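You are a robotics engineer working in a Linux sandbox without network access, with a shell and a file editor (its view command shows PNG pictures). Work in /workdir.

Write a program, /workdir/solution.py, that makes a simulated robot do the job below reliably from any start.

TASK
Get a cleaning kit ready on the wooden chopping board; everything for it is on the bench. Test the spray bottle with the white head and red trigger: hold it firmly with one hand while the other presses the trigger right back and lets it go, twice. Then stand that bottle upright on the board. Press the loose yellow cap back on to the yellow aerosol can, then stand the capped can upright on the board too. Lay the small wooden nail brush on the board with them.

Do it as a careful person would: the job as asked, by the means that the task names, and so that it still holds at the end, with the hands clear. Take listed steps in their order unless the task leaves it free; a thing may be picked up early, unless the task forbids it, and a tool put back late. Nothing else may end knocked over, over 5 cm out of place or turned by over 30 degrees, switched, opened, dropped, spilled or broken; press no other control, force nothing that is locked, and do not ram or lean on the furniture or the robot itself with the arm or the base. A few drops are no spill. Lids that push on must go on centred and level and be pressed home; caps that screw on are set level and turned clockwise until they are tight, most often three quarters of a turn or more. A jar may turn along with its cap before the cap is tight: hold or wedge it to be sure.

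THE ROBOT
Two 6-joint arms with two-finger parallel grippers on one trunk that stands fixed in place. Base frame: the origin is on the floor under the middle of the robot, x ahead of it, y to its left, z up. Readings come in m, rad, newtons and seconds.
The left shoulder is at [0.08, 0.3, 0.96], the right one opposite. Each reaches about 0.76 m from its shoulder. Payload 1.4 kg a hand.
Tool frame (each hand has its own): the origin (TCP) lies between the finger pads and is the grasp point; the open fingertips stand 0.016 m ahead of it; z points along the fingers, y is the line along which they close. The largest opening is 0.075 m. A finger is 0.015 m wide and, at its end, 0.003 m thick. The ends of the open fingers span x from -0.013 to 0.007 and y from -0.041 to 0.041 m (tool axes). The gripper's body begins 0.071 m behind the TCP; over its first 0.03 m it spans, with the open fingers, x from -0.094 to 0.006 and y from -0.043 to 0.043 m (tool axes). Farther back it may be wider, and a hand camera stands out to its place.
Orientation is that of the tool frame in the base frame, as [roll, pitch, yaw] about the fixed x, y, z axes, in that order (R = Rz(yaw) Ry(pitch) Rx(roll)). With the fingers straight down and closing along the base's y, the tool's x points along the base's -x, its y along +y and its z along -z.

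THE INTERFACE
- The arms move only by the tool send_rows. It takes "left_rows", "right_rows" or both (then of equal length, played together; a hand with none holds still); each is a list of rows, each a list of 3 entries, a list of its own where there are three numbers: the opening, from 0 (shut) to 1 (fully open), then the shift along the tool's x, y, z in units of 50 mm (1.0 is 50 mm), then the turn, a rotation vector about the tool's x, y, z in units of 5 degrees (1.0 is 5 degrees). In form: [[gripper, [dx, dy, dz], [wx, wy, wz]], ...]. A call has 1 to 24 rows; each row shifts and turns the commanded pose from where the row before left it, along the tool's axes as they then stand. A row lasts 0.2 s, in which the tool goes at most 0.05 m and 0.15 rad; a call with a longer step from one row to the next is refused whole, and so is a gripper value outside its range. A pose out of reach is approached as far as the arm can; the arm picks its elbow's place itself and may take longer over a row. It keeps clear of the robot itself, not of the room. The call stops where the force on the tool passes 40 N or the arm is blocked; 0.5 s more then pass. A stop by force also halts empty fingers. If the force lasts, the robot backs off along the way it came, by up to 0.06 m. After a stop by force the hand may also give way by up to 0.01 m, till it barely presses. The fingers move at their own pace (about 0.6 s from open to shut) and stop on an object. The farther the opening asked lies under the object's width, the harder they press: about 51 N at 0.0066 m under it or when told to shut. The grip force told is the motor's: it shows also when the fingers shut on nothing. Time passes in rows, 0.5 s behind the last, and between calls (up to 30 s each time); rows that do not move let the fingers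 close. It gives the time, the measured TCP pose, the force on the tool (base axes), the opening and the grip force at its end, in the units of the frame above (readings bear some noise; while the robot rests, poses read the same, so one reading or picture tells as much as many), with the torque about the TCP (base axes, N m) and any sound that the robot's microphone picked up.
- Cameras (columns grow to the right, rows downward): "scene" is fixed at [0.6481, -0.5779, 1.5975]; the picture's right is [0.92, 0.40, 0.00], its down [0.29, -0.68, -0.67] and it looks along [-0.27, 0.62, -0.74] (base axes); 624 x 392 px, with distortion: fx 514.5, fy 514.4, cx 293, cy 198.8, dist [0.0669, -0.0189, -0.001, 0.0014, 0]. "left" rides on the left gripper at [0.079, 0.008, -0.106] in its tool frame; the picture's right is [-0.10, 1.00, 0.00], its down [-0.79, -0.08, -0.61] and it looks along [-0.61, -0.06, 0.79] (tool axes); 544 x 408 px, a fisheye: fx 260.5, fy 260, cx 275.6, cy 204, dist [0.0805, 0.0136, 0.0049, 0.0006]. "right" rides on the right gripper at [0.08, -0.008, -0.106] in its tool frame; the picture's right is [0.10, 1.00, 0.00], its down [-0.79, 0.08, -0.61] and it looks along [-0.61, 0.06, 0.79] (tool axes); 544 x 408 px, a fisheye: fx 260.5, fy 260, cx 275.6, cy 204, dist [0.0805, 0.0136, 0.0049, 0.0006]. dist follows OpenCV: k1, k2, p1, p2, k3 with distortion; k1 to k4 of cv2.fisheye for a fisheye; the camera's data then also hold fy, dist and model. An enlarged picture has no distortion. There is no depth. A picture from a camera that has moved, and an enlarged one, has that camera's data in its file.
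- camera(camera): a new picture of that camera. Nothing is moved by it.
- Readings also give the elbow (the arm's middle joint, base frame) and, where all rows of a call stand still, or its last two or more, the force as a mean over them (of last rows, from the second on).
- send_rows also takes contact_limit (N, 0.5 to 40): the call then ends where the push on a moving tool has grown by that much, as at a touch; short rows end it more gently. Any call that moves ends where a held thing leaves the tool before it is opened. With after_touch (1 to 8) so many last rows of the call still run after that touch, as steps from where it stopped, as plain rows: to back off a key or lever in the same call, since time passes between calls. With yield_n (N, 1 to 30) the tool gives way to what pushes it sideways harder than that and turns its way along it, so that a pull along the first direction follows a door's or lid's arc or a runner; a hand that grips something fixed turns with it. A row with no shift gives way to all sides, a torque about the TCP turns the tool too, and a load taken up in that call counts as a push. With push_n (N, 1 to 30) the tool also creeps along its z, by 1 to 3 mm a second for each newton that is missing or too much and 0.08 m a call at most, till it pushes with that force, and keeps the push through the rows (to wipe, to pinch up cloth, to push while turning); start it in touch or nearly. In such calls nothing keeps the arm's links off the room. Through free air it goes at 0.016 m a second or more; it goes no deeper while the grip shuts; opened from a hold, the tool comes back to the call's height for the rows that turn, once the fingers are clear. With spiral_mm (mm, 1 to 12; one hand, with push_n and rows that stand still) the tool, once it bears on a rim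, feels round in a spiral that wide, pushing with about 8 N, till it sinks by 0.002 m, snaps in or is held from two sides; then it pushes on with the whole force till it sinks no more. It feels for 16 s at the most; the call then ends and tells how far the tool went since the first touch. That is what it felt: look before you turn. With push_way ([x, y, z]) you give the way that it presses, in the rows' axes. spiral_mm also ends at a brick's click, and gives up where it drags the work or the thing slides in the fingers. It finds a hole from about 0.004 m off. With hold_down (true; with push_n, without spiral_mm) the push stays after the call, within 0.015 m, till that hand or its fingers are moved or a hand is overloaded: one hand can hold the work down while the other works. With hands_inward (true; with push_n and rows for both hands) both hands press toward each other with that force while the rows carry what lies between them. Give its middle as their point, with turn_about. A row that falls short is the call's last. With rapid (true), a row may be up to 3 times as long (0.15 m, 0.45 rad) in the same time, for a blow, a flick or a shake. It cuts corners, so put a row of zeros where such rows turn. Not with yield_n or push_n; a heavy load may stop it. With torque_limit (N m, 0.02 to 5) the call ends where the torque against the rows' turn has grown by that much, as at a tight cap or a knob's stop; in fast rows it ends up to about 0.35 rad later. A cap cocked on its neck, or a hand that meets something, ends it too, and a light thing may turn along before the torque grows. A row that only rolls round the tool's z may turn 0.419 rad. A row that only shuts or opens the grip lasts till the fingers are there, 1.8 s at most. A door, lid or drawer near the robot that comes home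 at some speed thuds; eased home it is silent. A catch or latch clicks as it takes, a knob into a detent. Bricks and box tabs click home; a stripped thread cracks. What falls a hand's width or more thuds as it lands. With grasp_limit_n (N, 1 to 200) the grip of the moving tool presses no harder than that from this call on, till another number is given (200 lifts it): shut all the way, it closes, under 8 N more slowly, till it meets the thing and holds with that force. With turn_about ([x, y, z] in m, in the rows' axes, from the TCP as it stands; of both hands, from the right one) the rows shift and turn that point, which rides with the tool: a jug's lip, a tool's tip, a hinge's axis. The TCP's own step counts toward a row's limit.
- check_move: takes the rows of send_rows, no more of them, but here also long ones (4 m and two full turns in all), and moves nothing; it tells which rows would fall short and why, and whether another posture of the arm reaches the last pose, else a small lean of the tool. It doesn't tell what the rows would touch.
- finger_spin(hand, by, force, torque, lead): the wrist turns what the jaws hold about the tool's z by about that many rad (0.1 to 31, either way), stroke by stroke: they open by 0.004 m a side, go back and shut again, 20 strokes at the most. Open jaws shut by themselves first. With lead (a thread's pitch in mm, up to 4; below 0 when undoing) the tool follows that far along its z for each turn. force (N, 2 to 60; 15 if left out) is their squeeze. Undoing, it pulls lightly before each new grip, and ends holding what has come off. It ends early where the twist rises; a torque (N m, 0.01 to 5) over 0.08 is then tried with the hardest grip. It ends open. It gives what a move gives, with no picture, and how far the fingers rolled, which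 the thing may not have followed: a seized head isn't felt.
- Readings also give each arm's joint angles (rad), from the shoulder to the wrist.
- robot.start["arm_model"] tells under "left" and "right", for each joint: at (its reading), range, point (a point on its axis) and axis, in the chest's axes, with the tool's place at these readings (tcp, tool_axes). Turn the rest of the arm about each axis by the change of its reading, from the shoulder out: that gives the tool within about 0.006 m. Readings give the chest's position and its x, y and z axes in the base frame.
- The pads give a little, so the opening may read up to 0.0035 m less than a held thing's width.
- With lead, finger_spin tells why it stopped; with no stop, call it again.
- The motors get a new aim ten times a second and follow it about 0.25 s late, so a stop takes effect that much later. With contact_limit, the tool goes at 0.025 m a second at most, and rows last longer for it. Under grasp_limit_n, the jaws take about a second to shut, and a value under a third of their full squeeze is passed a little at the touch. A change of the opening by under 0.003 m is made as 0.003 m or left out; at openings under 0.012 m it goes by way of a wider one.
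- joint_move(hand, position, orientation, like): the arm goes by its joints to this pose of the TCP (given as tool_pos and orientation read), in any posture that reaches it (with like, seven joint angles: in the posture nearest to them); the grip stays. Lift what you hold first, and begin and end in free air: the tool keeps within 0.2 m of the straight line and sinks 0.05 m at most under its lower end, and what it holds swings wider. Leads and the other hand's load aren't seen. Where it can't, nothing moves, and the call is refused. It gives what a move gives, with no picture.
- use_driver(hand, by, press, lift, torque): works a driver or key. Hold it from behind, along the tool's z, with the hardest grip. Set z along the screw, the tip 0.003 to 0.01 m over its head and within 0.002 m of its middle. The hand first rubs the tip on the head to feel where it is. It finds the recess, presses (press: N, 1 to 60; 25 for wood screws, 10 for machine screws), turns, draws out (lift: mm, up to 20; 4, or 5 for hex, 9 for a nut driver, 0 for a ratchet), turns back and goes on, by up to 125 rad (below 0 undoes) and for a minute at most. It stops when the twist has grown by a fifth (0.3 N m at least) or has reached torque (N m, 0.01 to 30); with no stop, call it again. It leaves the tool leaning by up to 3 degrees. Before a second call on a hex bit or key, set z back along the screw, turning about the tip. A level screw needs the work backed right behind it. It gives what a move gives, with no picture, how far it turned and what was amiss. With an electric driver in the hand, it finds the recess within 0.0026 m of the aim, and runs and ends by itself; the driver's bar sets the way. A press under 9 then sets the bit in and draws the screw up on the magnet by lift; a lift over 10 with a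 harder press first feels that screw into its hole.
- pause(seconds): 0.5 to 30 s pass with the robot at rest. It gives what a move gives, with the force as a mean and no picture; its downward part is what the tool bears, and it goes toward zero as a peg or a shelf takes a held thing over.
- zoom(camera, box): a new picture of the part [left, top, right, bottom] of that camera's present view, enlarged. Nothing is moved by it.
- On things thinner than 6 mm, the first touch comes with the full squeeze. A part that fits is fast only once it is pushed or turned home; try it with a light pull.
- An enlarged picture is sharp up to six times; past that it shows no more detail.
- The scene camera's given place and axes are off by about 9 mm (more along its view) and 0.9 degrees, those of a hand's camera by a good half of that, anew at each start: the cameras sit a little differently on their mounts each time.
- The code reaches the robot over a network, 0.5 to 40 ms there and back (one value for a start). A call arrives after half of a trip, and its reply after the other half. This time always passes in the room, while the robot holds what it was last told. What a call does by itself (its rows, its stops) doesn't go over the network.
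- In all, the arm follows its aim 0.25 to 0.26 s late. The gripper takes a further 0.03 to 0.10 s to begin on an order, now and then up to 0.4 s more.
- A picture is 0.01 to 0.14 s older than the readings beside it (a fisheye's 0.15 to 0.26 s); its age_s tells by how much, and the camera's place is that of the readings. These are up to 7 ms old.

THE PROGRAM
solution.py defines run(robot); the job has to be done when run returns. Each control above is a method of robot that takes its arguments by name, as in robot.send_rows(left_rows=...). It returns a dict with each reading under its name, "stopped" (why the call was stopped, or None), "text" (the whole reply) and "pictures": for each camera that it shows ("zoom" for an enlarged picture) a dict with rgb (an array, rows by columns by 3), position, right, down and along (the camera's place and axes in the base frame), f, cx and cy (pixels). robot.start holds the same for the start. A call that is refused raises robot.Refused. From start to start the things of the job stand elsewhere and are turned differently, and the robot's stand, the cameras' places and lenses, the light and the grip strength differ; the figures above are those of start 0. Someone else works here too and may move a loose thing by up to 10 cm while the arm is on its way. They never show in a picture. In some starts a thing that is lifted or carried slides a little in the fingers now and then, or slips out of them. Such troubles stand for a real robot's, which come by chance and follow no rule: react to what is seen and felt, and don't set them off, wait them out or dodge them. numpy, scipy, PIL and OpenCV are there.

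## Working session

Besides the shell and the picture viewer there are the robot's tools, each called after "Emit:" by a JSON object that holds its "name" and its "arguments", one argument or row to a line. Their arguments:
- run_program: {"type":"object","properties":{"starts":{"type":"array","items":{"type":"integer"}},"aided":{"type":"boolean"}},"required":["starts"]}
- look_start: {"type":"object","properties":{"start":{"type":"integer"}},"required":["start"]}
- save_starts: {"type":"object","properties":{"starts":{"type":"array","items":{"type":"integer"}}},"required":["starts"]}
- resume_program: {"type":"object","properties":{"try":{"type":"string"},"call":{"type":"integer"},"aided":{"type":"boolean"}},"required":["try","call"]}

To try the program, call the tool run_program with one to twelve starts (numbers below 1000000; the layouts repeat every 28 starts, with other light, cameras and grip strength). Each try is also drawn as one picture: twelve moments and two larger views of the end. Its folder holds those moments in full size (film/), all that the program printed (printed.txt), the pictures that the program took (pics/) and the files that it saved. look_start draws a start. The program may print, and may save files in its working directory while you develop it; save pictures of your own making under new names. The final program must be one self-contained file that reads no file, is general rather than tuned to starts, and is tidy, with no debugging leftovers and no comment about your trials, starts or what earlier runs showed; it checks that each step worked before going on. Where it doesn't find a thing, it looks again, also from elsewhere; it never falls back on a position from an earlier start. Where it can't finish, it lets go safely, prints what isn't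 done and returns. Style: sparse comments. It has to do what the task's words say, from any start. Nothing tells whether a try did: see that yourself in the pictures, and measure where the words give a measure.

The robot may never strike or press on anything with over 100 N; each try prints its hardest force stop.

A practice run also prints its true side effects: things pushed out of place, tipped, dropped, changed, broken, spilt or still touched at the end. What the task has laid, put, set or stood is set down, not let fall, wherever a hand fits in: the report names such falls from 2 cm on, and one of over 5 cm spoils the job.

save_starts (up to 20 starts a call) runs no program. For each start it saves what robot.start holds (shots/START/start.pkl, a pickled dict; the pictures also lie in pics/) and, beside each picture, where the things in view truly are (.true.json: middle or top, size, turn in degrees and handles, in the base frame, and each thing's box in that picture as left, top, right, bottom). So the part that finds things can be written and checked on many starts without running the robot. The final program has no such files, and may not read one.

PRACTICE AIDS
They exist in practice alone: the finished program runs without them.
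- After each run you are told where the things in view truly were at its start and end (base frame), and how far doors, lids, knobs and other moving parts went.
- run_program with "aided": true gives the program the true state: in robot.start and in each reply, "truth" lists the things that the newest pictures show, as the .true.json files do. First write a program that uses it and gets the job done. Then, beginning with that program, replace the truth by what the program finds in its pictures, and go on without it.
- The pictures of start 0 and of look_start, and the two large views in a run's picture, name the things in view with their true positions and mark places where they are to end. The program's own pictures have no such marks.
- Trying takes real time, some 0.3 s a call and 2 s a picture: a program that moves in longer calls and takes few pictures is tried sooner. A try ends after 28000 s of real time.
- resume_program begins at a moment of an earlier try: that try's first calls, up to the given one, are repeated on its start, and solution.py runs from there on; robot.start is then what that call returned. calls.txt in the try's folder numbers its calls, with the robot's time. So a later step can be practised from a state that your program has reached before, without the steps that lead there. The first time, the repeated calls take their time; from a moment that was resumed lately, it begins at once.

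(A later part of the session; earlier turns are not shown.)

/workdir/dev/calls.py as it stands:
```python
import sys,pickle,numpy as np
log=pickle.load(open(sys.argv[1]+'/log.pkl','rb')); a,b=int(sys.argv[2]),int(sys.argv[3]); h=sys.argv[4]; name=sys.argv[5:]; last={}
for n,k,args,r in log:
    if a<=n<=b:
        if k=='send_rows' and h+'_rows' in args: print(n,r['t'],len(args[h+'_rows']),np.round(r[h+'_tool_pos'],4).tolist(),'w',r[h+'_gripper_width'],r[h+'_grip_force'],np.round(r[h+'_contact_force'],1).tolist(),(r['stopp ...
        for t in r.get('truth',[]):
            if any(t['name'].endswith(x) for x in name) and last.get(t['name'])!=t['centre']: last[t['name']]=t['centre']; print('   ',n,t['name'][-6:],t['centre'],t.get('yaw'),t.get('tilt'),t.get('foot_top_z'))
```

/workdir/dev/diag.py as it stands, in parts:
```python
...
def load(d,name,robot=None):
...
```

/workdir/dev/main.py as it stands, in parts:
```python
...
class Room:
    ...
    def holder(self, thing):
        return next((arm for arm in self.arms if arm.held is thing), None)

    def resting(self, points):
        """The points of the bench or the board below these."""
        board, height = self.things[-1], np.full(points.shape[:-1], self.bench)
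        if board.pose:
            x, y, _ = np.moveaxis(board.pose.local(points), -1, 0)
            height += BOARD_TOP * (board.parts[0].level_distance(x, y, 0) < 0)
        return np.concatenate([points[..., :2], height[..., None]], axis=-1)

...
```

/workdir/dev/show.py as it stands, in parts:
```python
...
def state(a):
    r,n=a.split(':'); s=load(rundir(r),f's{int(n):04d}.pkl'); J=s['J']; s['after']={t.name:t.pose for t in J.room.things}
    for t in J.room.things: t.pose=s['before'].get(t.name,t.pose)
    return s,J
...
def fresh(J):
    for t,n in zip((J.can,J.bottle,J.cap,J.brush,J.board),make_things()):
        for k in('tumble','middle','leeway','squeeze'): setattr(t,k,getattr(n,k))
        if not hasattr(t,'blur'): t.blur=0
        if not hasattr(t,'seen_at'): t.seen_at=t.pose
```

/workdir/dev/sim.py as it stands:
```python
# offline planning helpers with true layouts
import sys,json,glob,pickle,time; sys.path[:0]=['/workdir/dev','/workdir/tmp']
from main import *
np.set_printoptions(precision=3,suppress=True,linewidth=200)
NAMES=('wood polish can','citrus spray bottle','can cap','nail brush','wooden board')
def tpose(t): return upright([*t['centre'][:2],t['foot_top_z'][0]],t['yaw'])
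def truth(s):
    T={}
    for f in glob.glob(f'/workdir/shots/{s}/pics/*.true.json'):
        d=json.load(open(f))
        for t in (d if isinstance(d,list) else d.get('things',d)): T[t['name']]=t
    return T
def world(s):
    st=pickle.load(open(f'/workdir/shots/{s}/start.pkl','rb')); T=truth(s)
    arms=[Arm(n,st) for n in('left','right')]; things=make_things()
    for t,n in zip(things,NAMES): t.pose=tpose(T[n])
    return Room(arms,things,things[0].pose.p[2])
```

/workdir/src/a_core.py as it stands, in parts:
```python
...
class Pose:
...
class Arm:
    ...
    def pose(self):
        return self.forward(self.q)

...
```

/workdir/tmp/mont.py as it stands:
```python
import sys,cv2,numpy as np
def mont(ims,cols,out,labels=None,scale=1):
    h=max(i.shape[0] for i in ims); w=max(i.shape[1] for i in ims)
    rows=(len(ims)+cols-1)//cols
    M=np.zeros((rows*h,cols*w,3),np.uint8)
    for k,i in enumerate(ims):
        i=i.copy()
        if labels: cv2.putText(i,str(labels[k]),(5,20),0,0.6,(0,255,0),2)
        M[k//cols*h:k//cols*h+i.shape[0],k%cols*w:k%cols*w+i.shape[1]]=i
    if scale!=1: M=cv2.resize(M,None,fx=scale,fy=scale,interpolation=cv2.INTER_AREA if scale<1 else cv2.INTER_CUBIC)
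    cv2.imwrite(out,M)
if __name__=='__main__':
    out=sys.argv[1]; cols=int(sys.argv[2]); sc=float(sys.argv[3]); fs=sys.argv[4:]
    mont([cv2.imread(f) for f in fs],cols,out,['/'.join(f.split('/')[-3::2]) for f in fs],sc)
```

Emit:
{"name": "run_program", "arguments": {
  "starts": [120,122,123,124,125,126,127,128],
  "aided": true
}}

```text
start 120: the program ran to its end; ended at 321 s after 360 calls; force stops 0; side effects: none; picture: runs/029_start120/film.png
truly, at the start (base frame, m): citrus spray bottle middle [0.614, -0.146, 0.954], turned 1.0 degrees; citrus spray trigger middle [0.598, -0.147, 1.052], turned to -0.0 degrees (shut 0.0, open 19.0); board top [0.57, 0.134, 0.877], turned -83.0 degrees; wood polish can middle [0.559, -0.067, 0.964], turned 164.0 degrees; nail brush middle [0.563, 0.335, 0.872], turned 3.0 degrees; can cap middle [0.53, -0.228, 0.875], turned -89.0 degrees; wooden board middle [0.57, 0.134, 0.866], turned -83.0 degrees; bench left drawer middle [0.639, 0.33, 0.73], slid to 0.0 (shut 0.0, open 0.32); wooden spoon middle [0.607, -0.546, 0.862], turned -89.0 degrees; spray head middle [0.625, -0.146, 0.984], turned 1.0 degrees; wood polish button middle [0.559, -0.067, 1.083], slid to -0.0 (shut 0.0, open 0.003); bench middle drawer middle [0.65, -0.12, 0.73], slid to 0.0 (shut 0.0, open 0.32); bench right drawer middle [0.661, -0.57, 0.73], slid to 0.0 (shut 0.0, open 0.32); lot card middle [0.798, -0.377, 0.855], turned -100.0 degrees; dinner plate middle [0.819, 0.209, 0.867], turned -89.0 degrees
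truly, at the end (base frame, m): citrus spray bottle middle [0.593, 0.12, 0.976], turned 8.0 degrees; citrus spray trigger middle [0.577, 0.117, 1.074], turned to -0.0 degrees (shut 0.0, open 19.0); board top [0.57, 0.134, 0.877], turned -83.0 degrees; wood polish can middle [0.535, 0.046, 0.986], turned -155.0 degrees; nail brush middle [0.569, 0.225, 0.894], turned 2.0 degrees; can cap middle [0.535, 0.046, 1.1], turned -48.0 degrees; spray head middle [0.605, 0.121, 1.006], turned 8.0 degrees; wooden board middle [0.57, 0.134, 0.866], turned -83.0 degrees
truly, parts that move: citrus spray trigger turns from 0 (shut) to 19 (open) degrees: -0 at the start, -0 to 19 on the way, -0 at the end; bench left drawer slides from 0 (shut) to 320 (open) mm: 0 at the start, 0 to 0 on the way, 0 at the end; wood polish button slides from 0 (shut) to 3 (open) mm: -0 at the start, -0 to -0 on the way, -0 at the end; bench middle drawer slides from 0 (shut) to 320 (open) mm: 0 at the start, 0 to 0 on the way, 0 at the end; bench right drawer slides from 0 (shut) to 320 (open) mm: 0 at the start, 0 to 0 on the way, 0 at the end; spray starch button slides from 0 (shut) to 3 (open) mm: -0 at the start, -0 to -0 on the way, -0 at the end
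he hands clear 354 316.6
  360 check_kit: | BOARD s0.77 n326 d2.0 m1 e[-1 -1 -2] y0  (can 0.62/455 tle 0.65/337 ush 0.70/124)
DONE 360 320.9
real 738

start 122: the program ran to its end; ended at 323 s after 360 calls; force stops 0; side effects: none; picture: runs/029_start122/film.png
truly, at the start (base frame, m): citrus spray bottle middle [0.552, -0.226, 0.958], turned -4.0 degrees; citrus spray trigger middle [0.536, -0.225, 1.056], turned to -0.0 degrees (shut 0.0, open 19.0); board top [0.545, 0.025, 0.881], turned -94.0 degrees; wood polish can middle [0.432, -0.2, 0.968], turned -10.0 degrees; nail brush middle [0.482, 0.256, 0.875], turned 165.0 degrees; can cap middle [0.46, -0.299, 0.878], turned -94.0 degrees; wood polish button middle [0.432, -0.2, 1.086], slid to -0.0 (shut 0.0, open 0.003); bench middle drawer middle [0.591, -0.204, 0.734], slid to 0.0 (shut 0.0, open 0.32); spray head middle [0.564, -0.227, 0.988], turned -4.0 degrees; bench left drawer middle [0.625, 0.245, 0.734], slid to 0.0 (shut 0.0, open 0.32); wooden board middle [0.545, 0.025, 0.87], turned -94.0 degrees; wooden spoon middle [0.506, -0.623, 0.866], turned -94.0 degrees; lot card middle [0.713, -0.474, 0.859], turned -105.0 degrees; slate middle [0.773, -0.142, 0.863], turned -94.0 degrees; bench right drawer middle [0.557, -0.652, 0.734], slid to 0.0 (shut 0.0, open 0.32); dinner plate middle [0.792, 0.107, 0.871], turned -94.0 degrees
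truly, at the end (base frame, m): citrus spray bottle middle [0.563, 0.012, 0.98], turned 3.0 degrees; citrus spray trigger middle [0.546, 0.011, 1.078], turned to -0.0 degrees (shut 0.0, open 19.0); board top [0.545, 0.025, 0.88], turned -94.0 degrees; wood polish can middle [0.498, -0.053, 0.99], turned -6.0 degrees; nail brush middle [0.541, 0.118, 0.897], turned 174.0 degrees; can cap middle [0.498, -0.053, 1.104], turned -77.0 degrees; spray head middle [0.574, 0.013, 1.01], turned 3.0 degrees; wooden board middle [0.545, 0.025, 0.869], turned -94.0 degrees
truly, parts that move: citrus spray trigger turns from 0 (shut) to 19 (open) degrees: -0 at the start, -0 to 19 on the way, -0 at the end; wood polish button slides from 0 (shut) to 3 (open) mm: -0 at the start, -0 to -0 on the way, -0 at the end; bench middle drawer slides from 0 (shut) to 320 (open) mm: 0 at the start, 0 to 0 on the way, 0 at the end; bench left drawer slides from 0 (shut) to 320 (open) mm: 0 at the start, 0 to 0 on the way, 0 at the end; bench right drawer slides from 0 (shut) to 320 (open) mm: 0 at the start, 0 to 0 on the way, 0 at the end
the hands clear 354 319.0
  360 check_kit: | BOARD s0.78 n327 d1.9 m1 e[-0 4 0] y-0  (can 0.70/486 tle 0.58/349 ush 0.55/126)
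DONE 360 323.1
real 738

start 123: the program ran to its end; ended at 362 s after 408 calls; force stops 0; side effects: none; picture: runs/029_start123/film.png
truly, at the start (base frame, m): citrus spray bottle middle [0.559, -0.234, 0.965], turned -4.0 degrees; citrus spray trigger middle [0.543, -0.233, 1.063], turned to -0.0 degrees (shut 0.0, open 19.0); board top [0.537, 0.049, 0.887], turned -81.0 degrees; wood polish can middle [0.438, -0.191, 0.975], turned -122.0 degrees; nail brush middle [0.636, 0.226, 0.882], turned 3.0 degrees; can cap middle [0.467, -0.308, 0.885], turned -94.0 degrees; wood polish button middle [0.438, -0.191, 1.093], slid to -0.0 (shut 0.0, open 0.003); bench middle drawer middle [0.597, -0.212, 0.74], slid to 0.0 (shut 0.0, open 0.32); spray head middle [0.57, -0.235, 0.995], turned -4.0 degrees; bench left drawer middle [0.629, 0.237, 0.74], slid to 0.0 (shut 0.0, open 0.32); wooden board middle [0.537, 0.049, 0.876], turned -81.0 degrees; wooden spoon middle [0.515, -0.632, 0.873], turned -94.0 degrees; lot card middle [0.721, -0.481, 0.865], turned -105.0 degrees; slate middle [0.779, -0.149, 0.87], turned -94.0 degrees; bench right drawer middle [0.566, -0.661, 0.74], slid to 0.0 (shut 0.0, open 0.32); dinner plate middle [0.796, 0.1, 0.878], turned -94.0 degrees
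truly, at the end (base frame, m): citrus spray bottle middle [0.587, 0.004, 0.987], turned 86.0 degrees; citrus spray trigger middle [0.586, -0.012, 1.085], turned to -0.0 degrees (shut 0.0, open 19.0); board top [0.537, 0.049, 0.887], turned -81.0 degrees; wood polish can middle [0.509, -0.032, 0.997], turned -129.0 degrees; nail brush middle [0.516, 0.12, 0.904], turned -20.0 degrees; can cap middle [0.509, -0.032, 1.111], turned -83.0 degrees; spray head middle [0.587, 0.016, 1.017], turned 86.0 degrees; wooden board middle [0.537, 0.049, 0.876], turned -81.0 degrees
truly, parts that move: citrus spray trigger turns from 0 (shut) to 19 (open) degrees: -0 at the start, -0 to 19 on the way, -0 at the end; wood polish button slides from 0 (shut) to 3 (open) mm: -0 at the start, -0 to -0 on the way, -0 at the end; bench middle drawer slides from 0 (shut) to 320 (open) mm: 0 at the start, 0 to 0 on the way, 0 at the end; bench left drawer slides from 0 (shut) to 320 (open) mm: 0 at the start, 0 to 0 on the way, 0 at the end; bench right drawer slides from 0 (shut) to 320 (open) mm: 0 at the start, 0 to 0 on the way, 0 at the end; spray starch button slides from 0 (shut) to 3 (open) mm: -0 at the start, -0 to -0 on the way, -0 at the end
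the hands clear 402 357.2
  408 check_kit: | BOARD s0.68 n327 d1.8 m1 e[0 0 -0] y-0  (can 0.75/493 tle 0.62/414 ush 0.41/137)
DONE 408 361.3
real 832

start 124: the program ran to its end; ended at 438 s after 516 calls; force stops 0; side effects: polish can tipped; picture: runs/029_start124/film.png
truly, at the start (base frame, m): citrus spray bottle middle [0.544, -0.08, 0.95], turned 2.0 degrees; citrus spray trigger middle [0.528, -0.081, 1.048], turned to -0.0 degrees (shut 0.0, open 19.0); board top [0.478, 0.163, 0.872], turned -115.0 degrees; wood polish can middle [0.416, -0.066, 0.96], turned 86.0 degrees; nail brush middle [0.552, 0.389, 0.867], turned 157.0 degrees; can cap middle [0.46, -0.163, 0.87], turned -88.0 degrees; wooden board middle [0.478, 0.163, 0.861], turned -115.0 degrees; wooden spoon middle [0.542, -0.48, 0.858], turned -88.0 degrees; bench left drawer middle [0.563, 0.396, 0.725], slid to 0.0 (shut 0.0, open 0.32); wood polish button middle [0.416, -0.066, 1.078], slid to -0.0 (shut 0.0, open 0.003); bench right drawer middle [0.596, -0.503, 0.725], slid to 0.0 (shut 0.0, open 0.32); spray head middle [0.555, -0.08, 0.98], turned 2.0 degrees; lot card middle [0.731, -0.308, 0.85], turned -99.0 degrees; bench middle drawer middle [0.58, -0.054, 0.725], slid to 0.0 (shut 0.0, open 0.32); dinner plate middle [0.744, 0.278, 0.863], turned -88.0 degrees
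truly, at the end (base frame, m): citrus spray bottle middle [0.426, 0.137, 0.972], turned 71.0 degrees; citrus spray trigger middle [0.421, 0.122, 1.07], turned to -0.0 degrees (shut 0.0, open 19.0); board top [0.478, 0.163, 0.872], turned -115.0 degrees; wood polish can middle [0.428, -0.116, 0.878], turned 157.0 degrees; nail brush middle [0.552, 0.389, 0.867], turned 157.0 degrees; spray head middle [0.43, 0.148, 1.002], turned 71.0 degrees; wooden board middle [0.478, 0.163, 0.861], turned -115.0 degrees; can cap middle [0.384, -0.221, 0.878], turned -23.0 degrees; bench left drawer middle [0.563, 0.396, 0.725], slid to 0.0 (shut 0.0, open 0.32)
truly, parts that move: citrus spray trigger turns from 0 (shut) to 19 (open) degrees: -0 at the start, -0 to 19 on the way, -0 at the end; bench left drawer slides from 0 (shut) to 320 (open) mm: 0 at the start, 0 to 0 on the way, 0 at the end; wood polish button slides from 0 (shut) to 3 (open) mm: -0 at the start, -0 to -0 on the way, -0 at the end; bench right drawer slides from 0 (shut) to 320 (open) mm: 0 at the start, 0 to 0 on the way, 0 at the end; bench middle drawer slides from 0 (shut) to 320 (open) mm: 0 at the start, 0 to 0 on the way, 0 at the end
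03] tilt 0/90  (tle 0.58/594 ush 0.31/30 ard 0.77/194)
      search can (inf,) False  e[39 169 103] tilt 0/90
GAVE UP the can can't be found
real 970

start 125: the program ran to its end; ended at 315 s after 362 calls; force stops 0; side effects: none; picture: runs/029_start125/film.png
truly, at the start (base frame, m): citrus spray bottle middle [0.641, -0.165, 0.957], turned 3.0 degrees; citrus spray trigger middle [0.625, -0.166, 1.055], turned to -0.0 degrees (shut 0.0, open 19.0); board top [0.548, 0.178, 0.879], turned -85.0 degrees; wood polish can middle [0.518, -0.1, 0.967], turned 87.0 degrees; nail brush middle [0.603, 0.38, 0.874], turned -39.0 degrees; can cap middle [0.56, -0.25, 0.877], turned -87.0 degrees; wooden board middle [0.548, 0.178, 0.868], turned -85.0 degrees; bench left drawer middle [0.65, 0.312, 0.732], slid to 0.0 (shut 0.0, open 0.32); wood polish button middle [0.518, -0.1, 1.085], slid to -0.0 (shut 0.0, open 0.003); spray head middle [0.653, -0.164, 0.987], turned 3.0 degrees; bench middle drawer middle [0.677, -0.137, 0.732], slid to 0.0 (shut 0.0, open 0.32); wooden spoon middle [0.649, -0.565, 0.865], turned -87.0 degrees; bench right drawer middle [0.704, -0.587, 0.732], slid to 0.0 (shut 0.0, open 0.32); lot card middle [0.834, -0.388, 0.857], turned -98.0 degrees; dinner plate middle [0.834, 0.198, 0.87], turned -87.0 degrees
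truly, at the end (base frame, m): citrus spray bottle middle [0.565, 0.161, 0.979], turned 9.0 degrees; citrus spray trigger middle [0.549, 0.158, 1.077], turned to -0.0 degrees (shut 0.0, open 19.0); board top [0.548, 0.178, 0.879], turned -85.0 degrees; wood polish can middle [0.508, 0.09, 0.989], turned 119.0 degrees; nail brush middle [0.517, 0.269, 0.896], turned 4.0 degrees; can cap middle [0.508, 0.09, 1.103], turned -36.0 degrees; spray head middle [0.577, 0.163, 1.009], turned 9.0 degrees; wooden board middle [0.548, 0.178, 0.868], turned -85.0 degrees
truly, parts that move: citrus spray trigger turns from 0 (shut) to 19 (open) degrees: -0 at the start, -0 to 19 on the way, -0 at the end; bench left drawer slides from 0 (shut) to 320 (open) mm: 0 at the start, 0 to 0 on the way, 0 at the end; wood polish button slides from 0 (shut) to 3 (open) mm: -0 at the start, -0 to -0 on the way, -0 at the end; bench middle drawer slides from 0 (shut) to 320 (open) mm: 0 at the start, 0 to 0 on the way, 0 at the end; bench right drawer slides from 0 (shut) to 320 (open) mm: 0 at the start, 0 to 0 on the way, 0 at the end
the hands clear 356 311.0
  362 check_kit: | BOARD s0.66 n326 d1.9 m1 e[1 0 -1] y-0  (can 0.65/476 tle 0.61/397 ush 0.49/130)
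DONE 362 315.2
real 751

start 126: the program ran to its end; ended at 305 s after 338 calls; force stops 0; side effects: none; picture: runs/029_start126/film.png
truly, at the start (base frame, m): citrus spray bottle middle [0.641, -0.185, 0.966], turned 1.0 degrees; citrus spray trigger middle [0.624, -0.185, 1.064], turned to -0.0 degrees (shut 0.0, open 19.0); board top [0.59, 0.106, 0.888], turned -64.0 degrees; wood polish can middle [0.534, -0.178, 0.976], turned 163.0 degrees; nail brush middle [0.534, 0.319, 0.883], turned -5.0 degrees; can cap middle [0.556, -0.266, 0.886], turned -89.0 degrees; wooden board middle [0.59, 0.106, 0.877], turned -64.0 degrees; wood polish button middle [0.534, -0.178, 1.094], slid to -0.0 (shut 0.0, open 0.003); bench left drawer middle [0.67, 0.291, 0.742], slid to 0.0 (shut 0.0, open 0.32); bench middle drawer middle [0.677, -0.159, 0.742], slid to 0.0 (shut 0.0, open 0.32); spray head middle [0.652, -0.184, 0.996], turned 1.0 degrees; wooden spoon middle [0.631, -0.585, 0.874], turned -89.0 degrees; lot card middle [0.823, -0.417, 0.867], turned -100.0 degrees; bench right drawer middle [0.684, -0.609, 0.742], slid to 0.0 (shut 0.0, open 0.32)
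truly, at the end (base frame, m): citrus spray bottle middle [0.646, 0.053, 0.988], turned 69.0 degrees; citrus spray trigger middle [0.641, 0.038, 1.086], turned to -0.0 degrees (shut 0.0, open 19.0); board top [0.59, 0.106, 0.888], turned -64.0 degrees; wood polish can middle [0.565, 0.06, 0.998], turned 177.0 degrees; nail brush middle [0.569, 0.182, 0.905], turned 4.0 degrees; can cap middle [0.565, 0.06, 1.112], turned -66.0 degrees; spray head middle [0.651, 0.064, 1.018], turned 69.0 degrees; wooden board middle [0.59, 0.106, 0.877], turned -64.0 degrees
truly, parts that move: citrus spray trigger turns from 0 (shut) to 19 (open) degrees: -0 at the start, -0 to 19 on the way, -0 at the end; wood polish button slides from 0 (shut) to 3 (open) mm: -0 at the start, -0 to -0 on the way, -0 at the end; bench left drawer slides from 0 (shut) to 320 (open) mm: 0 at the start, 0 to 0 on the way, 0 at the end; bench middle drawer slides from 0 (shut) to 320 (open) mm: 0 at the start, 0 to 0 on the way, 0 at the end; bench right drawer slides from 0 (shut) to 320 (open) mm: 0 at the start, 0 to 0 on the way, 0 at the end
e hands clear 332 300.1
  338 check_kit: | BOARD s0.91 n310 d2.0 m1 e[-0 -1 -2] y-0  (can 0.61/489 tle 0.57/418 ush 0.38/127)
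DONE 338 304.4
real 696

start 127: the program ran to its end; ended at 336 s after 379 calls; force stops 0; side effects: none; picture: runs/029_start127/film.png
truly, at the start (base frame, m): citrus spray bottle middle [0.525, -0.16, 0.956], turned -3.0 degrees; citrus spray trigger middle [0.509, -0.159, 1.054], turned to -0.0 degrees (shut 0.0, open 19.0); board top [0.487, 0.191, 0.878], turned -3.0 degrees; wood polish can middle [0.426, -0.136, 0.966], turned 84.0 degrees; nail brush middle [0.497, 0.395, 0.873], turned -143.0 degrees; can cap middle [0.434, -0.234, 0.876], turned -93.0 degrees; wooden board middle [0.487, 0.191, 0.867], turned -3.0 degrees; wood polish button middle [0.426, -0.136, 1.084], slid to -0.0 (shut 0.0, open 0.003); bench left drawer middle [0.59, 0.312, 0.731], slid to 0.0 (shut 0.0, open 0.32); wooden spoon middle [0.485, -0.558, 0.864], turned -93.0 degrees; spray head middle [0.537, -0.16, 0.986], turned -3.0 degrees; bench middle drawer middle [0.564, -0.137, 0.731], slid to 0.0 (shut 0.0, open 0.32); bench right drawer middle [0.537, -0.586, 0.731], slid to 0.0 (shut 0.0, open 0.32); lot card middle [0.69, -0.405, 0.857], turned -104.0 degrees
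truly, at the end (base frame, m): citrus spray bottle middle [0.542, 0.167, 0.978], turned 57.0 degrees; citrus spray trigger middle [0.533, 0.153, 1.076], turned to -0.0 degrees (shut 0.0, open 19.0); board top [0.487, 0.191, 0.878], turned -3.0 degrees; wood polish can middle [0.408, 0.15, 0.988], turned 137.0 degrees; nail brush middle [0.441, 0.248, 0.895], turned 170.0 degrees; can cap middle [0.408, 0.15, 1.102], turned -25.0 degrees; spray head middle [0.548, 0.177, 1.008], turned 57.0 degrees; wooden board middle [0.487, 0.191, 0.867], turned -3.0 degrees; bench left drawer middle [0.59, 0.312, 0.731], slid to 0.0 (shut 0.0, open 0.32)
truly, parts that move: citrus spray trigger turns from 0 (shut) to 19 (open) degrees: -0 at the start, -0 to 19 on the way, -0 at the end; wood polish button slides from 0 (shut) to 3 (open) mm: -0 at the start, -0 to -0 on the way, -0 at the end; bench left drawer slides from 0 (shut) to 320 (open) mm: 0 at the start, 0 to 0 on the way, 0 at the end; bench middle drawer slides from 0 (shut) to 320 (open) mm: 0 at the start, 0 to 0 on the way, 0 at the end; bench right drawer slides from 0 (shut) to 320 (open) mm: 0 at the start, 0 to 0 on the way, 0 at the end; hand vacuum power button slides from 0 (shut) to 2 (open) mm: -0 at the start, -0 to -0 on the way, -0 at the end; spray starch button slides from 0 (shut) to 3 (open) mm: -0 at the start, -0 to -0 on the way, -0 at the end
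the hands clear 373 331.3
  379 check_kit: | BOARD s0.84 n317 d1.9 m1 e[-1 0 -1] y-0  (can 0.66/426 tle 0.49/581 ush 0.71/93)
DONE 379 335.4
real 774

start 128: the program ran to its end; ended at 332 s after 373 calls; force stops 0; side effects: none; picture: runs/029_start128/film.png
truly, at the start (base frame, m): citrus spray bottle middle [0.551, -0.13, 0.964], turned 1.0 degrees; citrus spray trigger middle [0.535, -0.13, 1.062], turned to -0.0 degrees (shut 0.0, open 19.0); board top [0.523, 0.12, 0.887], turned -89.0 degrees; wood polish can middle [0.44, -0.066, 0.974], turned 167.0 degrees; nail brush middle [0.542, 0.295, 0.881], turned -16.0 degrees; can cap middle [0.466, -0.211, 0.884], turned -89.0 degrees; wooden board middle [0.523, 0.12, 0.876], turned -89.0 degrees; bench left drawer middle [0.584, 0.345, 0.74], slid to 0.0 (shut 0.0, open 0.32); wooden spoon middle [0.539, -0.53, 0.872], turned -89.0 degrees; bench middle drawer middle [0.588, -0.105, 0.74], slid to 0.0 (shut 0.0, open 0.32); spray head middle [0.563, -0.13, 0.994], turned 1.0 degrees; wood polish button middle [0.44, -0.066, 1.092], slid to -0.0 (shut 0.0, open 0.003); lot card middle [0.732, -0.363, 0.865], turned -100.0 degrees; bench right drawer middle [0.592, -0.555, 0.74], slid to 0.0 (shut 0.0, open 0.32); dinner plate middle [0.762, 0.222, 0.877], turned -89.0 degrees
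truly, at the end (base frame, m): citrus spray bottle middle [0.547, 0.099, 0.986], turned 58.0 degrees; citrus spray trigger middle [0.539, 0.085, 1.084], turned to -0.0 degrees (shut 0.0, open 19.0); board top [0.523, 0.12, 0.886], turned -89.0 degrees; wood polish can middle [0.479, 0.04, 0.996], turned -156.0 degrees; nail brush middle [0.491, 0.198, 0.903], turned -37.0 degrees; spray head middle [0.553, 0.109, 1.016], turned 58.0 degrees; can cap middle [0.479, 0.04, 1.11], turned -31.0 degrees; wooden board middle [0.523, 0.12, 0.875], turned -89.0 degrees; wooden spoon middle [0.539, -0.53, 0.872], turned -89.0 degrees
truly, parts that move: citrus spray trigger turns from 0 (shut) to 19 (open) degrees: -0 at the start, -0 to 19 on the way, -0 at the end; bench left drawer slides from 0 (shut) to 320 (open) mm: 0 at the start, 0 to 0 on the way, 0 at the end; bench middle drawer slides from 0 (shut) to 320 (open) mm: 0 at the start, 0 to 0 on the way, 0 at the end; wood polish button slides from 0 (shut) to 3 (open) mm: -0 at the start, -0 to -0 on the way, -0 at the end; bench right drawer slides from 0 (shut) to 320 (open) mm: 0 at the start, 0 to 0 on the way, 0 at the end; spray starch button slides from 0 (shut) to 3 (open) mm: -0 at the start, -0 to -0 on the way, -0 at the end
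 the hands clear 367 327.8
  373 check_kit: | BOARD s0.81 n324 d1.9 m1 e[0 1 1] y-1  (can 0.69/438 tle 0.47/424 ush 0.80/114)
DONE 373 331.6
real 778
```

```bash
cd /workdir && for d in runs/029_*; do echo $d; grep -n -E "Trying|stopped|thud|reach" $d/out.txt | cut -c1-150 | head -6; done; sed -n '/== press the cap/,$p' runs/029_start124/out.txt | head -32 | cut -c1-210
```

```text
runs/029_start120
runs/029_start122
runs/029_start123
47:Trying again: the can has moved.
53:Trying again: the can has moved.
runs/029_start124
51:Trying again: the can has moved.
54:Trying again: the can isn't seen well.
55:   !! 308 ['heard: thud']
68:Trying again: the can can't be found.
81:Trying again: the can can't be found.
94:Trying again: the can can't be found.
runs/029_start125
runs/029_start126
runs/029_start127
13:Trying again: the can has moved.
runs/029_start128
59:Trying again: the nail brush has moved.
== press the cap on to the can 174 173.3
  178 go<take<seat_cap<cap_can:  (can 0.03/1 tle 0.50/349 cap 0.81/59 ush 0.59/23 ard 0.78/156)
  183 take<seat_cap<cap_can: | CAP s0.86 n120 d1.8 m1 e[-1 0 1]  (can 0.65/159 tle 0.53/560 ush 0.50/22 ard 0.72/160)
  186 take<seat_cap<cap_can: | CAP s0.78 n53 d1.9 m1 e[-2 -0 1]  (can 0.00/0 tle 0.62/96 ush 0.43/22 ard 0.81/85)
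  193 take<seat_cap<cap_can: | CAP* s0.88 n72 d1.7 m1 e[-2 -0 1] tilt 1/1  (can 0.00/0 tle 0.59/369 ush 0.38/25 ard 0.75/137)
  199 go<seat_cap<cap_can: | CAP* s0.80 n78 d1.8 m1 e[-2 1 -0] tilt 2/1  (can 0.57/230 tle 0.63/213 ush 0.00/0 ard 0.69/55)
  204 go<seat_cap<cap_can: | CAP* s0.86 n79 d1.7 m0 e[-1 1 0] tilt 1/0  (can 0.57/332 tle 0.62/213 ush 0.00/0 ard 0.61/37)
  209 seat_cap<cap_can: | CAN s0.62 n246 d1.8 m1 e[-2 2 -0] | CAP* s0.89 n105 d0.8 m2 e[-0 1 -0] tilt 1/2  (tle 0.62/213 ush 0.00/0 ard 0.08/3)
  215 seat_cap<cap_can: | CAN s0.65 n217 d1.9 m1 e[-3 2 -0] | CAP* s0.88 n81 d0.8 m1 e[-1 2 -0] tilt 0/3  (tle 0.62/211 ush 0.00/0 ard 0.07/2)
  221 seat_cap<cap_can: | CAN s0.44 n175 d2.0 m1 e[-2 2 0] | CAP* s0.88 n82 d0.8 m1 e[-1 3 -1] tilt 0/4  (tle 0.62/213 ush 0.00/0 ard 0.06/2)
  228 seat_cap<cap_can: | CAN s0.71 n150 d2.1 m1 e[-3 3 0] | CAP s0.91 n120 d0.6 m1 e[-2 3 -0]  (tle 0.61/211 ush 0.00/0 ard 0.31/15)
   !! 237 ['heard: snap']
== stand the can on the board 240 233.5
  245 take<put_on_board: | CAN s0.88 n412 d1.8 m3 e[-0 1 0]  (tle 0.59/211 ush 0.00/0 ard 0.05/5)
  248 take<put_on_board: | CAN s0.57 n126 d1.6 m0 e[-0 2 0]  (tle 0.00/0 ush 0.00/0 ard 0.00/0)
  255 take<put_on_board: | CAN* s0.67 n238 d2.1 m2 e[-1 1 1] tilt 1/1  (tle 0.60/211 ush 0.00/0 ard 0.08/4)
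  259 put_on_board: | BOARD s0.89 n163 d2.4 m1 e[-0 -2 1] y0  (tle 0.60/277 ush 0.61/72)
  271 go<set_down<put_on_board: | CAN* s0.60 n122 d2.2 m1 e[-0 1 0] tilt 2/2  (tle 0.59/277 ush 0.62/90 ard 0.68/252)
  282 go<set_down<put_on_board: | CAN* s0.58 n107 d2.0 m3 e[3 1 0] tilt 1/1  (tle 0.56/548 ush 0.60/120 ard 0.60/229)
  294 set_down<put_on_board: | CAN* s0.58 n74 d2.2 m48 e[1 1 -45] tilt 1/1  (tle 0.58/442 ush 0.54/74 ard 0.59/167)
Trying again: the can has moved.
      search can (0.14,) False  e[29 51 5] tilt 0/19
  306 take<put_on_board: | CAN s0.04 n225 dinf m0 e[29 51 5] tilt 0/19  (tle 0.55/409 ush -0.09/8 ard 0.74/52)
Trying again: the can isn't seen well.
   !! 308 ['heard: thud']
      search can (0.14,) False  e[39 169 103] tilt 0/90
  312 look_for_missing<recover: | CAN s0.04 n297 dinf m0 e[39 169 103] tilt 0/90  (tle 0.51/529 ush 0.00/0 ard 0.76/140)
      search can (0.14,) False  e[39 169 103] tilt 0/90
      search can (0.14,) False  e[39 169 103] tilt 0/90
  318 look_for_missing<recover: | CAN s-0.05 n412 dinf m0 e[39 169 103] tilt 0/90  (tle 0.61/509 ush 0.49/36 ard 0.68/120)
      search can (0.14,) False  e[39 169 103] tilt 0/90
      search can (0.14,) False  e[39 169 103] tilt 0/90
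```

View /workdir/runs/029_start124/film.png

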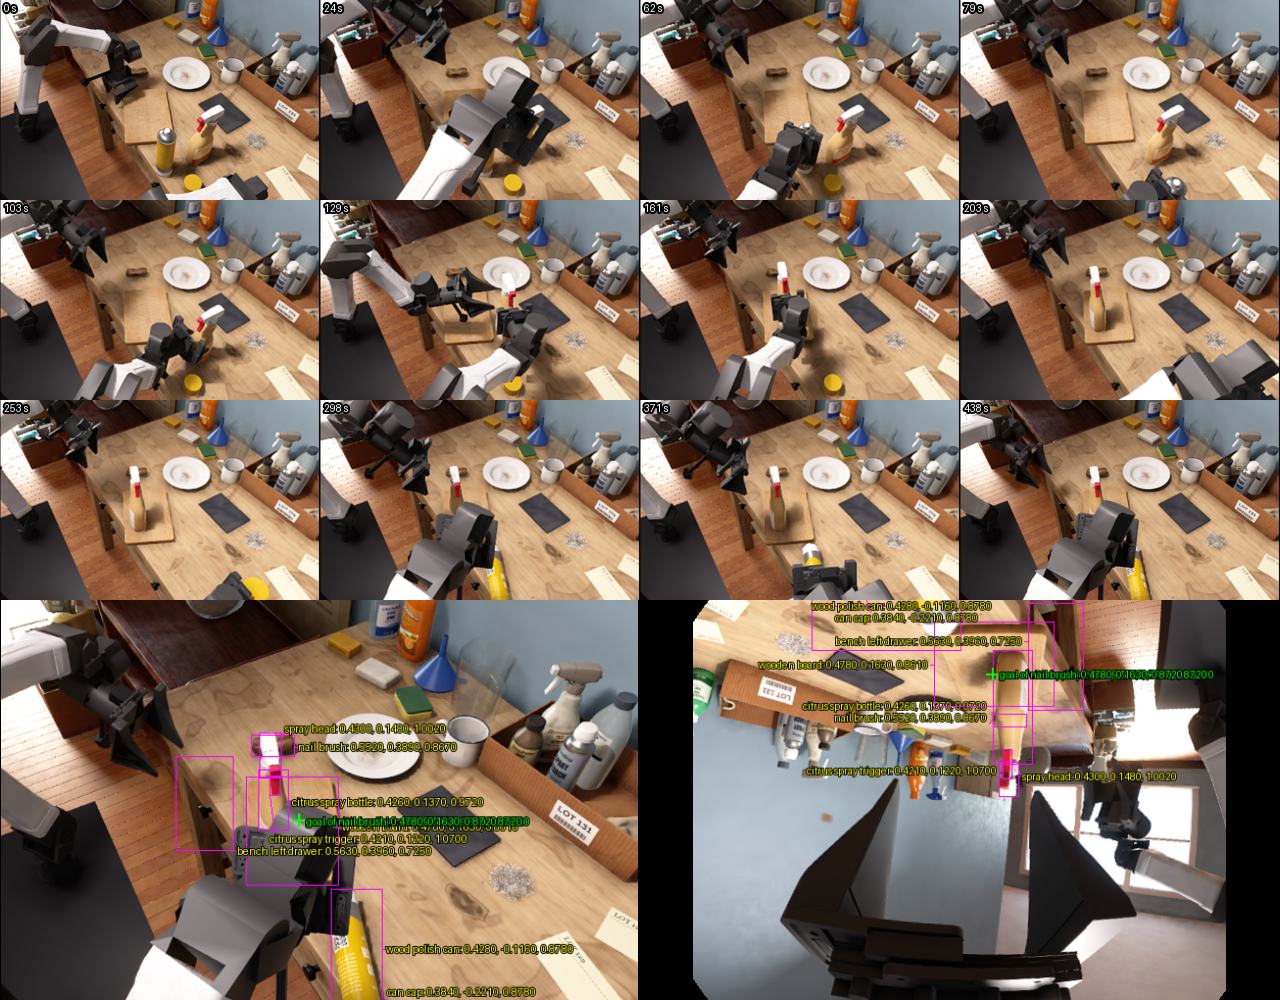

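```bash
cd /workdir && dev/py dev/calls.py runs/029_start124 288 309 right "polish can"; sed -n 44,56p runs/029_start123/out.txt | cut -c1-190; sed -n 10,18p runs/029_start127/out.txt | cut -c1-190; dev/py dev/show.py can 400 029_start124:294 029_start124:282
```

```text
288 273.4 2 [0.4966, 0.049, 1.0532] w 0.0547 52.8 [-1.3, -0.3, -4.5] 
    288 sh can [0.493, 0.044, 1.008] 107.0 1 [0.898, 1.118]
289 274.3 2 [0.4879, 0.0609, 1.0503] w 0.0547 53.5 [-3.9, -3.3, -4.8] 
    289 sh can [0.484, 0.056, 1.005] 109.0 1 [0.895, 1.115]
290 275.3 2 [0.485, 0.0717, 1.0526] w 0.0547 53.7 [-5.7, -4.4, -6.7] 
    290 sh can [0.482, 0.067, 1.007] 111.0 1 [0.897, 1.117]
291 276.0 1 [0.4849, 0.0717, 1.0526] w 0.0547 52.3 [-5.9, -3.5, -5.1] 
295 277.6 2 [0.4855, 0.0721, 1.0593] w 0.0547 53.2 [-5.6, -3.8, -7.7] 
    295 sh can [0.482, 0.067, 1.014] 111.0 1 [0.904, 1.124]
296 278.5 2 [0.4853, 0.0731, 1.0694] w 0.0547 52.7 [-5.6, -4.0, -6.3] 
    296 sh can [0.482, 0.068, 1.024] 111.0 2 [0.913, 1.134]
297 279.3 1 [0.4848, 0.0732, 1.0707] w 0.0547 53.2 [-4.7, -4.0, -6.4] 
    297 sh can [0.482, 0.068, 1.025] 111.0 2 [0.915, 1.136]
298 280.4 3 [0.4774, 0.0642, 1.0377] w 0.0547 52.4 [0.4, -0.3, -1.8] 
    298 sh can [0.469, 0.058, 0.994] 111.0 7 [0.88, 1.107]
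299 281.6 3 [0.4761, 0.0618, 1.0282] w 0.0547 53.5 [0.5, 1.3, -1.6] 
    299 sh can [0.467, 0.055, 0.985] 111.0 9 [0.871, 1.099]
300 283.1 4 [0.4764, 0.0623, 1.0295] w 0.0749 0.0 [-1.4, -1.1, -2.0] 
    300 sh can [0.464, 0.052, 0.984] 110.0 7 [0.871, 1.097]
301 285.2 8 [0.4513, 0.0009, 1.0679] w 0.0749 0.7 [6.8, 4.2, 1.4] 
    301 sh can [0.449, 0.028, 0.982] 112.0 8 [0.868, 1.096]
303 288.4 5 [0.4317, -0.0043, 1.0614] w 0.0749 0.2 [2.5, 0.1, 2.3] 
    303 sh can [0.438, 0.002, 0.976] 99.0 19 [0.86, 1.092]
308 293.0 11 [0.3441, -0.2302, 1.1192] w 0.0749 0.1 [2.2, 0.1, -0.2]  heard: thud
    308 sh can [0.428, -0.116, 0.878] 157.0 90 [0.846, 0.911]
  244 take<put_on_board: | CAN s0.82 n386 d2.0 m2 e[2 1 -1]  (tle 0.59/263 ush 0.00/0 ard 0.69/50)
  246 take<put_on_board: | CAN s0.53 n119 d1.8 m1 e[3 1 -1]  (tle 0.00/0 ush 0.00/0 ard 0.00/0)
  254 take<put_on_board: | CAN* s0.73 n213 d2.3 m33 e[2 -0 -0] tilt 2/2  (tle 0.62/263 ush 0.00/0 ard 0.69/50)
Trying again: the can has moved.
  265 take<put_on_board: | CAN s0.85 n384 d2.0 m2 e[2 1 -1]  (tle 0.60/255 ush 0.00/0 ard 0.70/54)
  267 take<put_on_board: | CAN s0.51 n120 d1.8 m1 e[4 0 -1]  (tle 0.00/0 ush 0.00/0 ard 0.00/0)
  275 take<put_on_board: | CAN* s0.72 n211 d2.4 m1 e[3 1 0] tilt 1/1  (tle 0.62/255 ush 0.00/0 ard 0.70/54)
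  279 put_on_board: | BOARD s0.92 n172 d2.6 m1 e[1 -0 -0] y0  (tle 0.63/284 ush 0.74/74)
  290 go<set_down<put_on_board: | CAN* s0.81 n200 d2.1 m40 e[4 0 -2] tilt 2/2  (tle 0.62/284 ush 0.73/74 ard 0.85/171)
Trying again: the can has moved.
  301 take<put_on_board: | CAN s0.89 n411 d1.9 m2 e[3 1 -2]  (tle 0.57/256 ush 0.00/0 ard 0.76/63)
  303 take<put_on_board: | CAN s0.59 n106 d1.8 m1 e[3 1 -2]  (tle 0.00/0 ush 0.00/0 ard 0.00/0)
  311 take<put_on_board: | CAN* s0.76 n212 d2.3 m2 e[3 1 -1] tilt 1/1  (tle 0.56/252 ush 0.00/0 ard 0.74/58)
  41 take<make_way<test_bottle: | CAN s0.68 n437 d1.8 m1 e[1 2 -1]  (tle 0.68/457 cap 0.42/20 ush 0.51/48 ard 0.85/200)
  43 take<make_way<test_bottle: | CAN s0.60 n99 d2.1 m0 e[1 2 -1]  (tle 0.65/57 cap 0.00/0 ush 0.51/29 ard 0.81/118)
  51 take<make_way<test_bottle: | CAN* s0.58 n289 d1.9 m31 e[3 1 1] tilt 3/2  (tle 0.65/403 cap 0.00/0 ush 0.32/15 ard 0.86/139)
Trying again: the can has moved.
  62 go<set_down<make_way<test_bottle: | CAN* s0.63 n248 d2.1 m2 e[2 2 1] tilt 2/2  (tle 0.70/291 cap 0.72/62 ush 0.56/23 ard 0.83/133)
  72 go<set_down<make_way<test_bottle: | CAN* s0.64 n251 d2.0 m1 e[0 1 -0] tilt 2/1  (tle 0.63/583 cap 0.72/62 ush 0.00/0 ard 0.59/25)
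  82 set_down<make_way<test_bottle: | CAN* s0.61 n247 d2.2 m1 e[1 1 -0] tilt 1/0  (tle 0.68/319 cap 0.72/62 ush 0.00/0 ard 0.60/25)
  93 set_down<make_way<test_bottle: | CAN s0.66 n343 d2.1 m2 e[-1 1 -1]  (tle 0.63/472 cap 0.72/62 ush 0.00/0 ard 0.59/25)
  97 go<take<test_bottle:  (can 0.64/295 tle 0.62/561 cap 0.72/62 ush 0.00/0 ard 0.63/29)
```

View /workdir/tmp/m0.png

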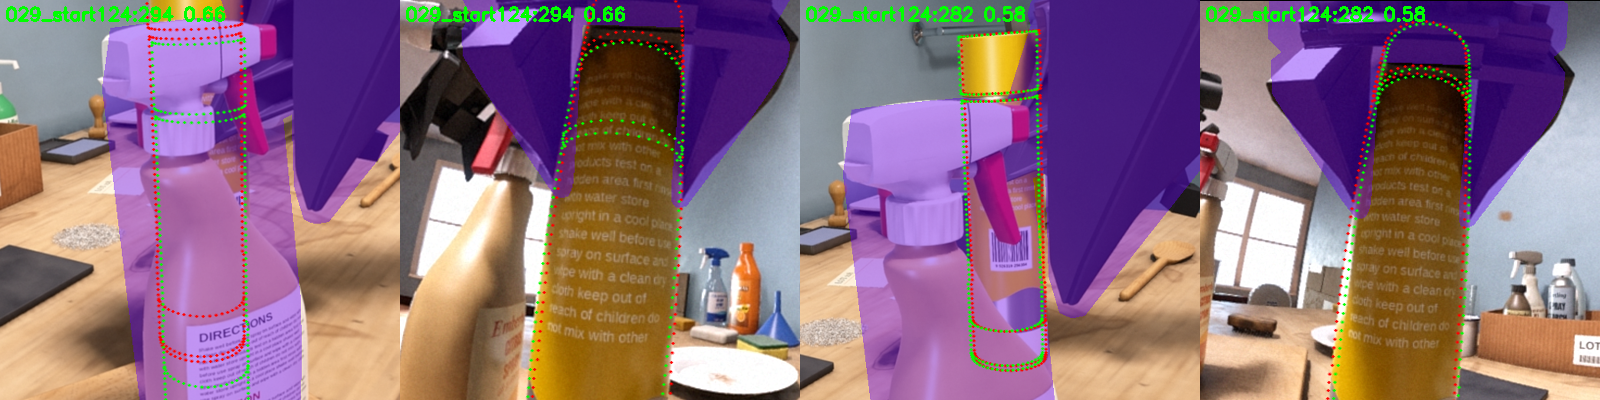

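```bash
cd /workdir && cat > tmp/t1.py <<'E'
from show import *
for a in sys.argv[1:]:
    s,J=state(a); fresh(J)
    t=next(x for x in (J.can,J.bottle) if J.room.holder(x)); arm=J.room.holder(t)
    sights=J.eyes.sights(t,s['close'])
    fits=[Fit(t,t.pose,sights,GRIPPED,arm.pose.p,NARROW)]+[Fit(t,t.pose@Pose(-sl*Z),sights,SLIPPING,arm.pose.p) for sl in np.arange(0,.6*t.middle[2],.018)]
    print(a,t.name,'h',round(1e3*(t.pose.p-J.room.resting(t.pose.p))[2]),'rise',round(arm.rise*1e3),' '.join(f"[{f.support:.2f} n{f.lines} dz{1e3*(f.pose.p-t.pose.p)[2]:.0f} d{f.doubt*1e3:.1f}]" for f in fits))
E
dev/py tmp/t1.py 029_start124:294 029_start124:282 029_start124:271 029_start123:254 029_start123:290 029_start127:51 023_start84:49 022_start109:54 2>&1 | tail -12
awk '$1>246&&$1<292' runs/029_start123/rise.txt | awk '{printf "%s:%s ", $1,int($3)}'; echo;  awk '$1<56' runs/029_start127/rise.txt | awk '{printf "%s:%s ", $1,int($3)}'; echo
python3 - <<'E'
import glob,pickle,numpy as np
out={}
for d in sorted(glob.glob('/workdir/runs/02[3-9]_*')):
    try: log=pickle.load(open(d+'/log.pkl','rb'))
    except Exception: continue
    for h in('left','right'):
        L=[(n,a,r) for n,k,a,r in log if k=='send_rows' and h+'_rows' in a]
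        for i,(n,a,r) in enumerate(L):
            if i>3 and 'grasp_limit_n' in a and a[h+'_rows'][0][0]>0 and L[i-1][1][h+'_rows'][0][0]==0 and len(L[i-2][1][h+'_rows'])==3 and len(L[i-1][1][h+'_rows'])==3:
                w=L[i-1][2][h+'_gripper_width']; z=[L[i-k][2][h+'_tool_pos'][2] for k in(3,2,1,0)]
                if w>.02: out.setdefault('brush' if w<.045 else 'bottle' if w<.0543 else 'can',[]).append(round((z[0]-z[1])*1e3,1))
for k,v in out.items(): print(k,len(v),np.percentile(v,[0,25,50,75]),np.sort(v)[-8:])
E
```

```text
029_start124:294 can h 28 rise 2 [0.54 n87 dz-2 d1.9] [0.54 n86 dz-2 d2.0] [0.44 n86 dz-4 d2.0] [0.47 n78 dz-41 d2.4] [0.58 n74 dz-48 d2.2]
029_start124:282 can h 48 rise 2 [0.58 n107 dz-0 d2.0] [0.57 n107 dz-1 d2.0] [0.29 n87 dz-22 d2.0] [0.56 n83 dz-39 d2.2] [0.47 n74 dz-46 d2.2]
029_start124:271 can h 39 rise 0 [0.60 n122 dz0 d2.2] [0.59 n125 dz0 d2.6] [0.19 n153 dz-27 d2.3] [0.33 n162 dz-33 d2.1] [0.18 n129 dz-59 d2.0]
029_start123:254 can h 34 rise -5 [-0.12 n199 dz1 d2.5] [0.35 n198 dz-0 d2.6] [0.63 n214 dz-31 d2.3] [0.66 n212 dz-32 d2.3] [0.59 n187 dz-56 d2.1]
029_start123:290 can h 39 rise 2 [0.01 n194 dz-1 d2.3] [0.39 n189 dz-5 d2.4] [0.30 n200 dz-10 d2.4] [0.81 n200 dz-38 d2.1] [0.44 n197 dz-61 d2.0]
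029_start127:51 can h 32 rise -6 [0.08 n249 dz-1 d2.1] [0.29 n243 dz0 d2.2] [0.53 n291 dz-28 d1.9] [0.55 n288 dz-29 d1.9] [0.31 n230 dz-60 d1.8]
023_start84:49 can h 58 rise 19 [0.05 n238 dz-1 d2.1] [0.06 n230 dz-1 d2.3] [0.03 n278 dz-18 d2.0] [-0.01 n241 dz-48 d1.9] [0.11 n240 dz-49 d1.9]
022_start109:54 can h 52 rise 21 [-0.16 n239 dz0 d2.1] [0.14 n234 dz6 d2.3] [0.26 n264 dz-18 d2.1] [0.50 n220 dz-49 d1.8] [0.63 n214 dz-49 d1.8]
248:1 249:0 250:0 251:0 255:-1 256:0 269:1 270:-8 271:-8 272:-8 276:-8 280:-2 281:13 282:11 283:9 284:8 285:7 286:6 287:6 291:-1 
45:1 46:7 47:-1 48:-1 52:-1 53:0 54:0 55:1 
brush 28 [-0.3    0.075  0.4    0.7  ] [0.6 1.  1.4 1.5 1.9 1.9 3.2 4.2]
can 53 [1.2 1.4 1.7 1.9] [ 2.   2.1  2.1  2.2  2.3  2.4  4.1 33. ]
bottle 31 [0.7 1.5 1.8 3.8] [ 4.   4.3  5.1  5.3  5.3  7.9  8.7 17.3]
```

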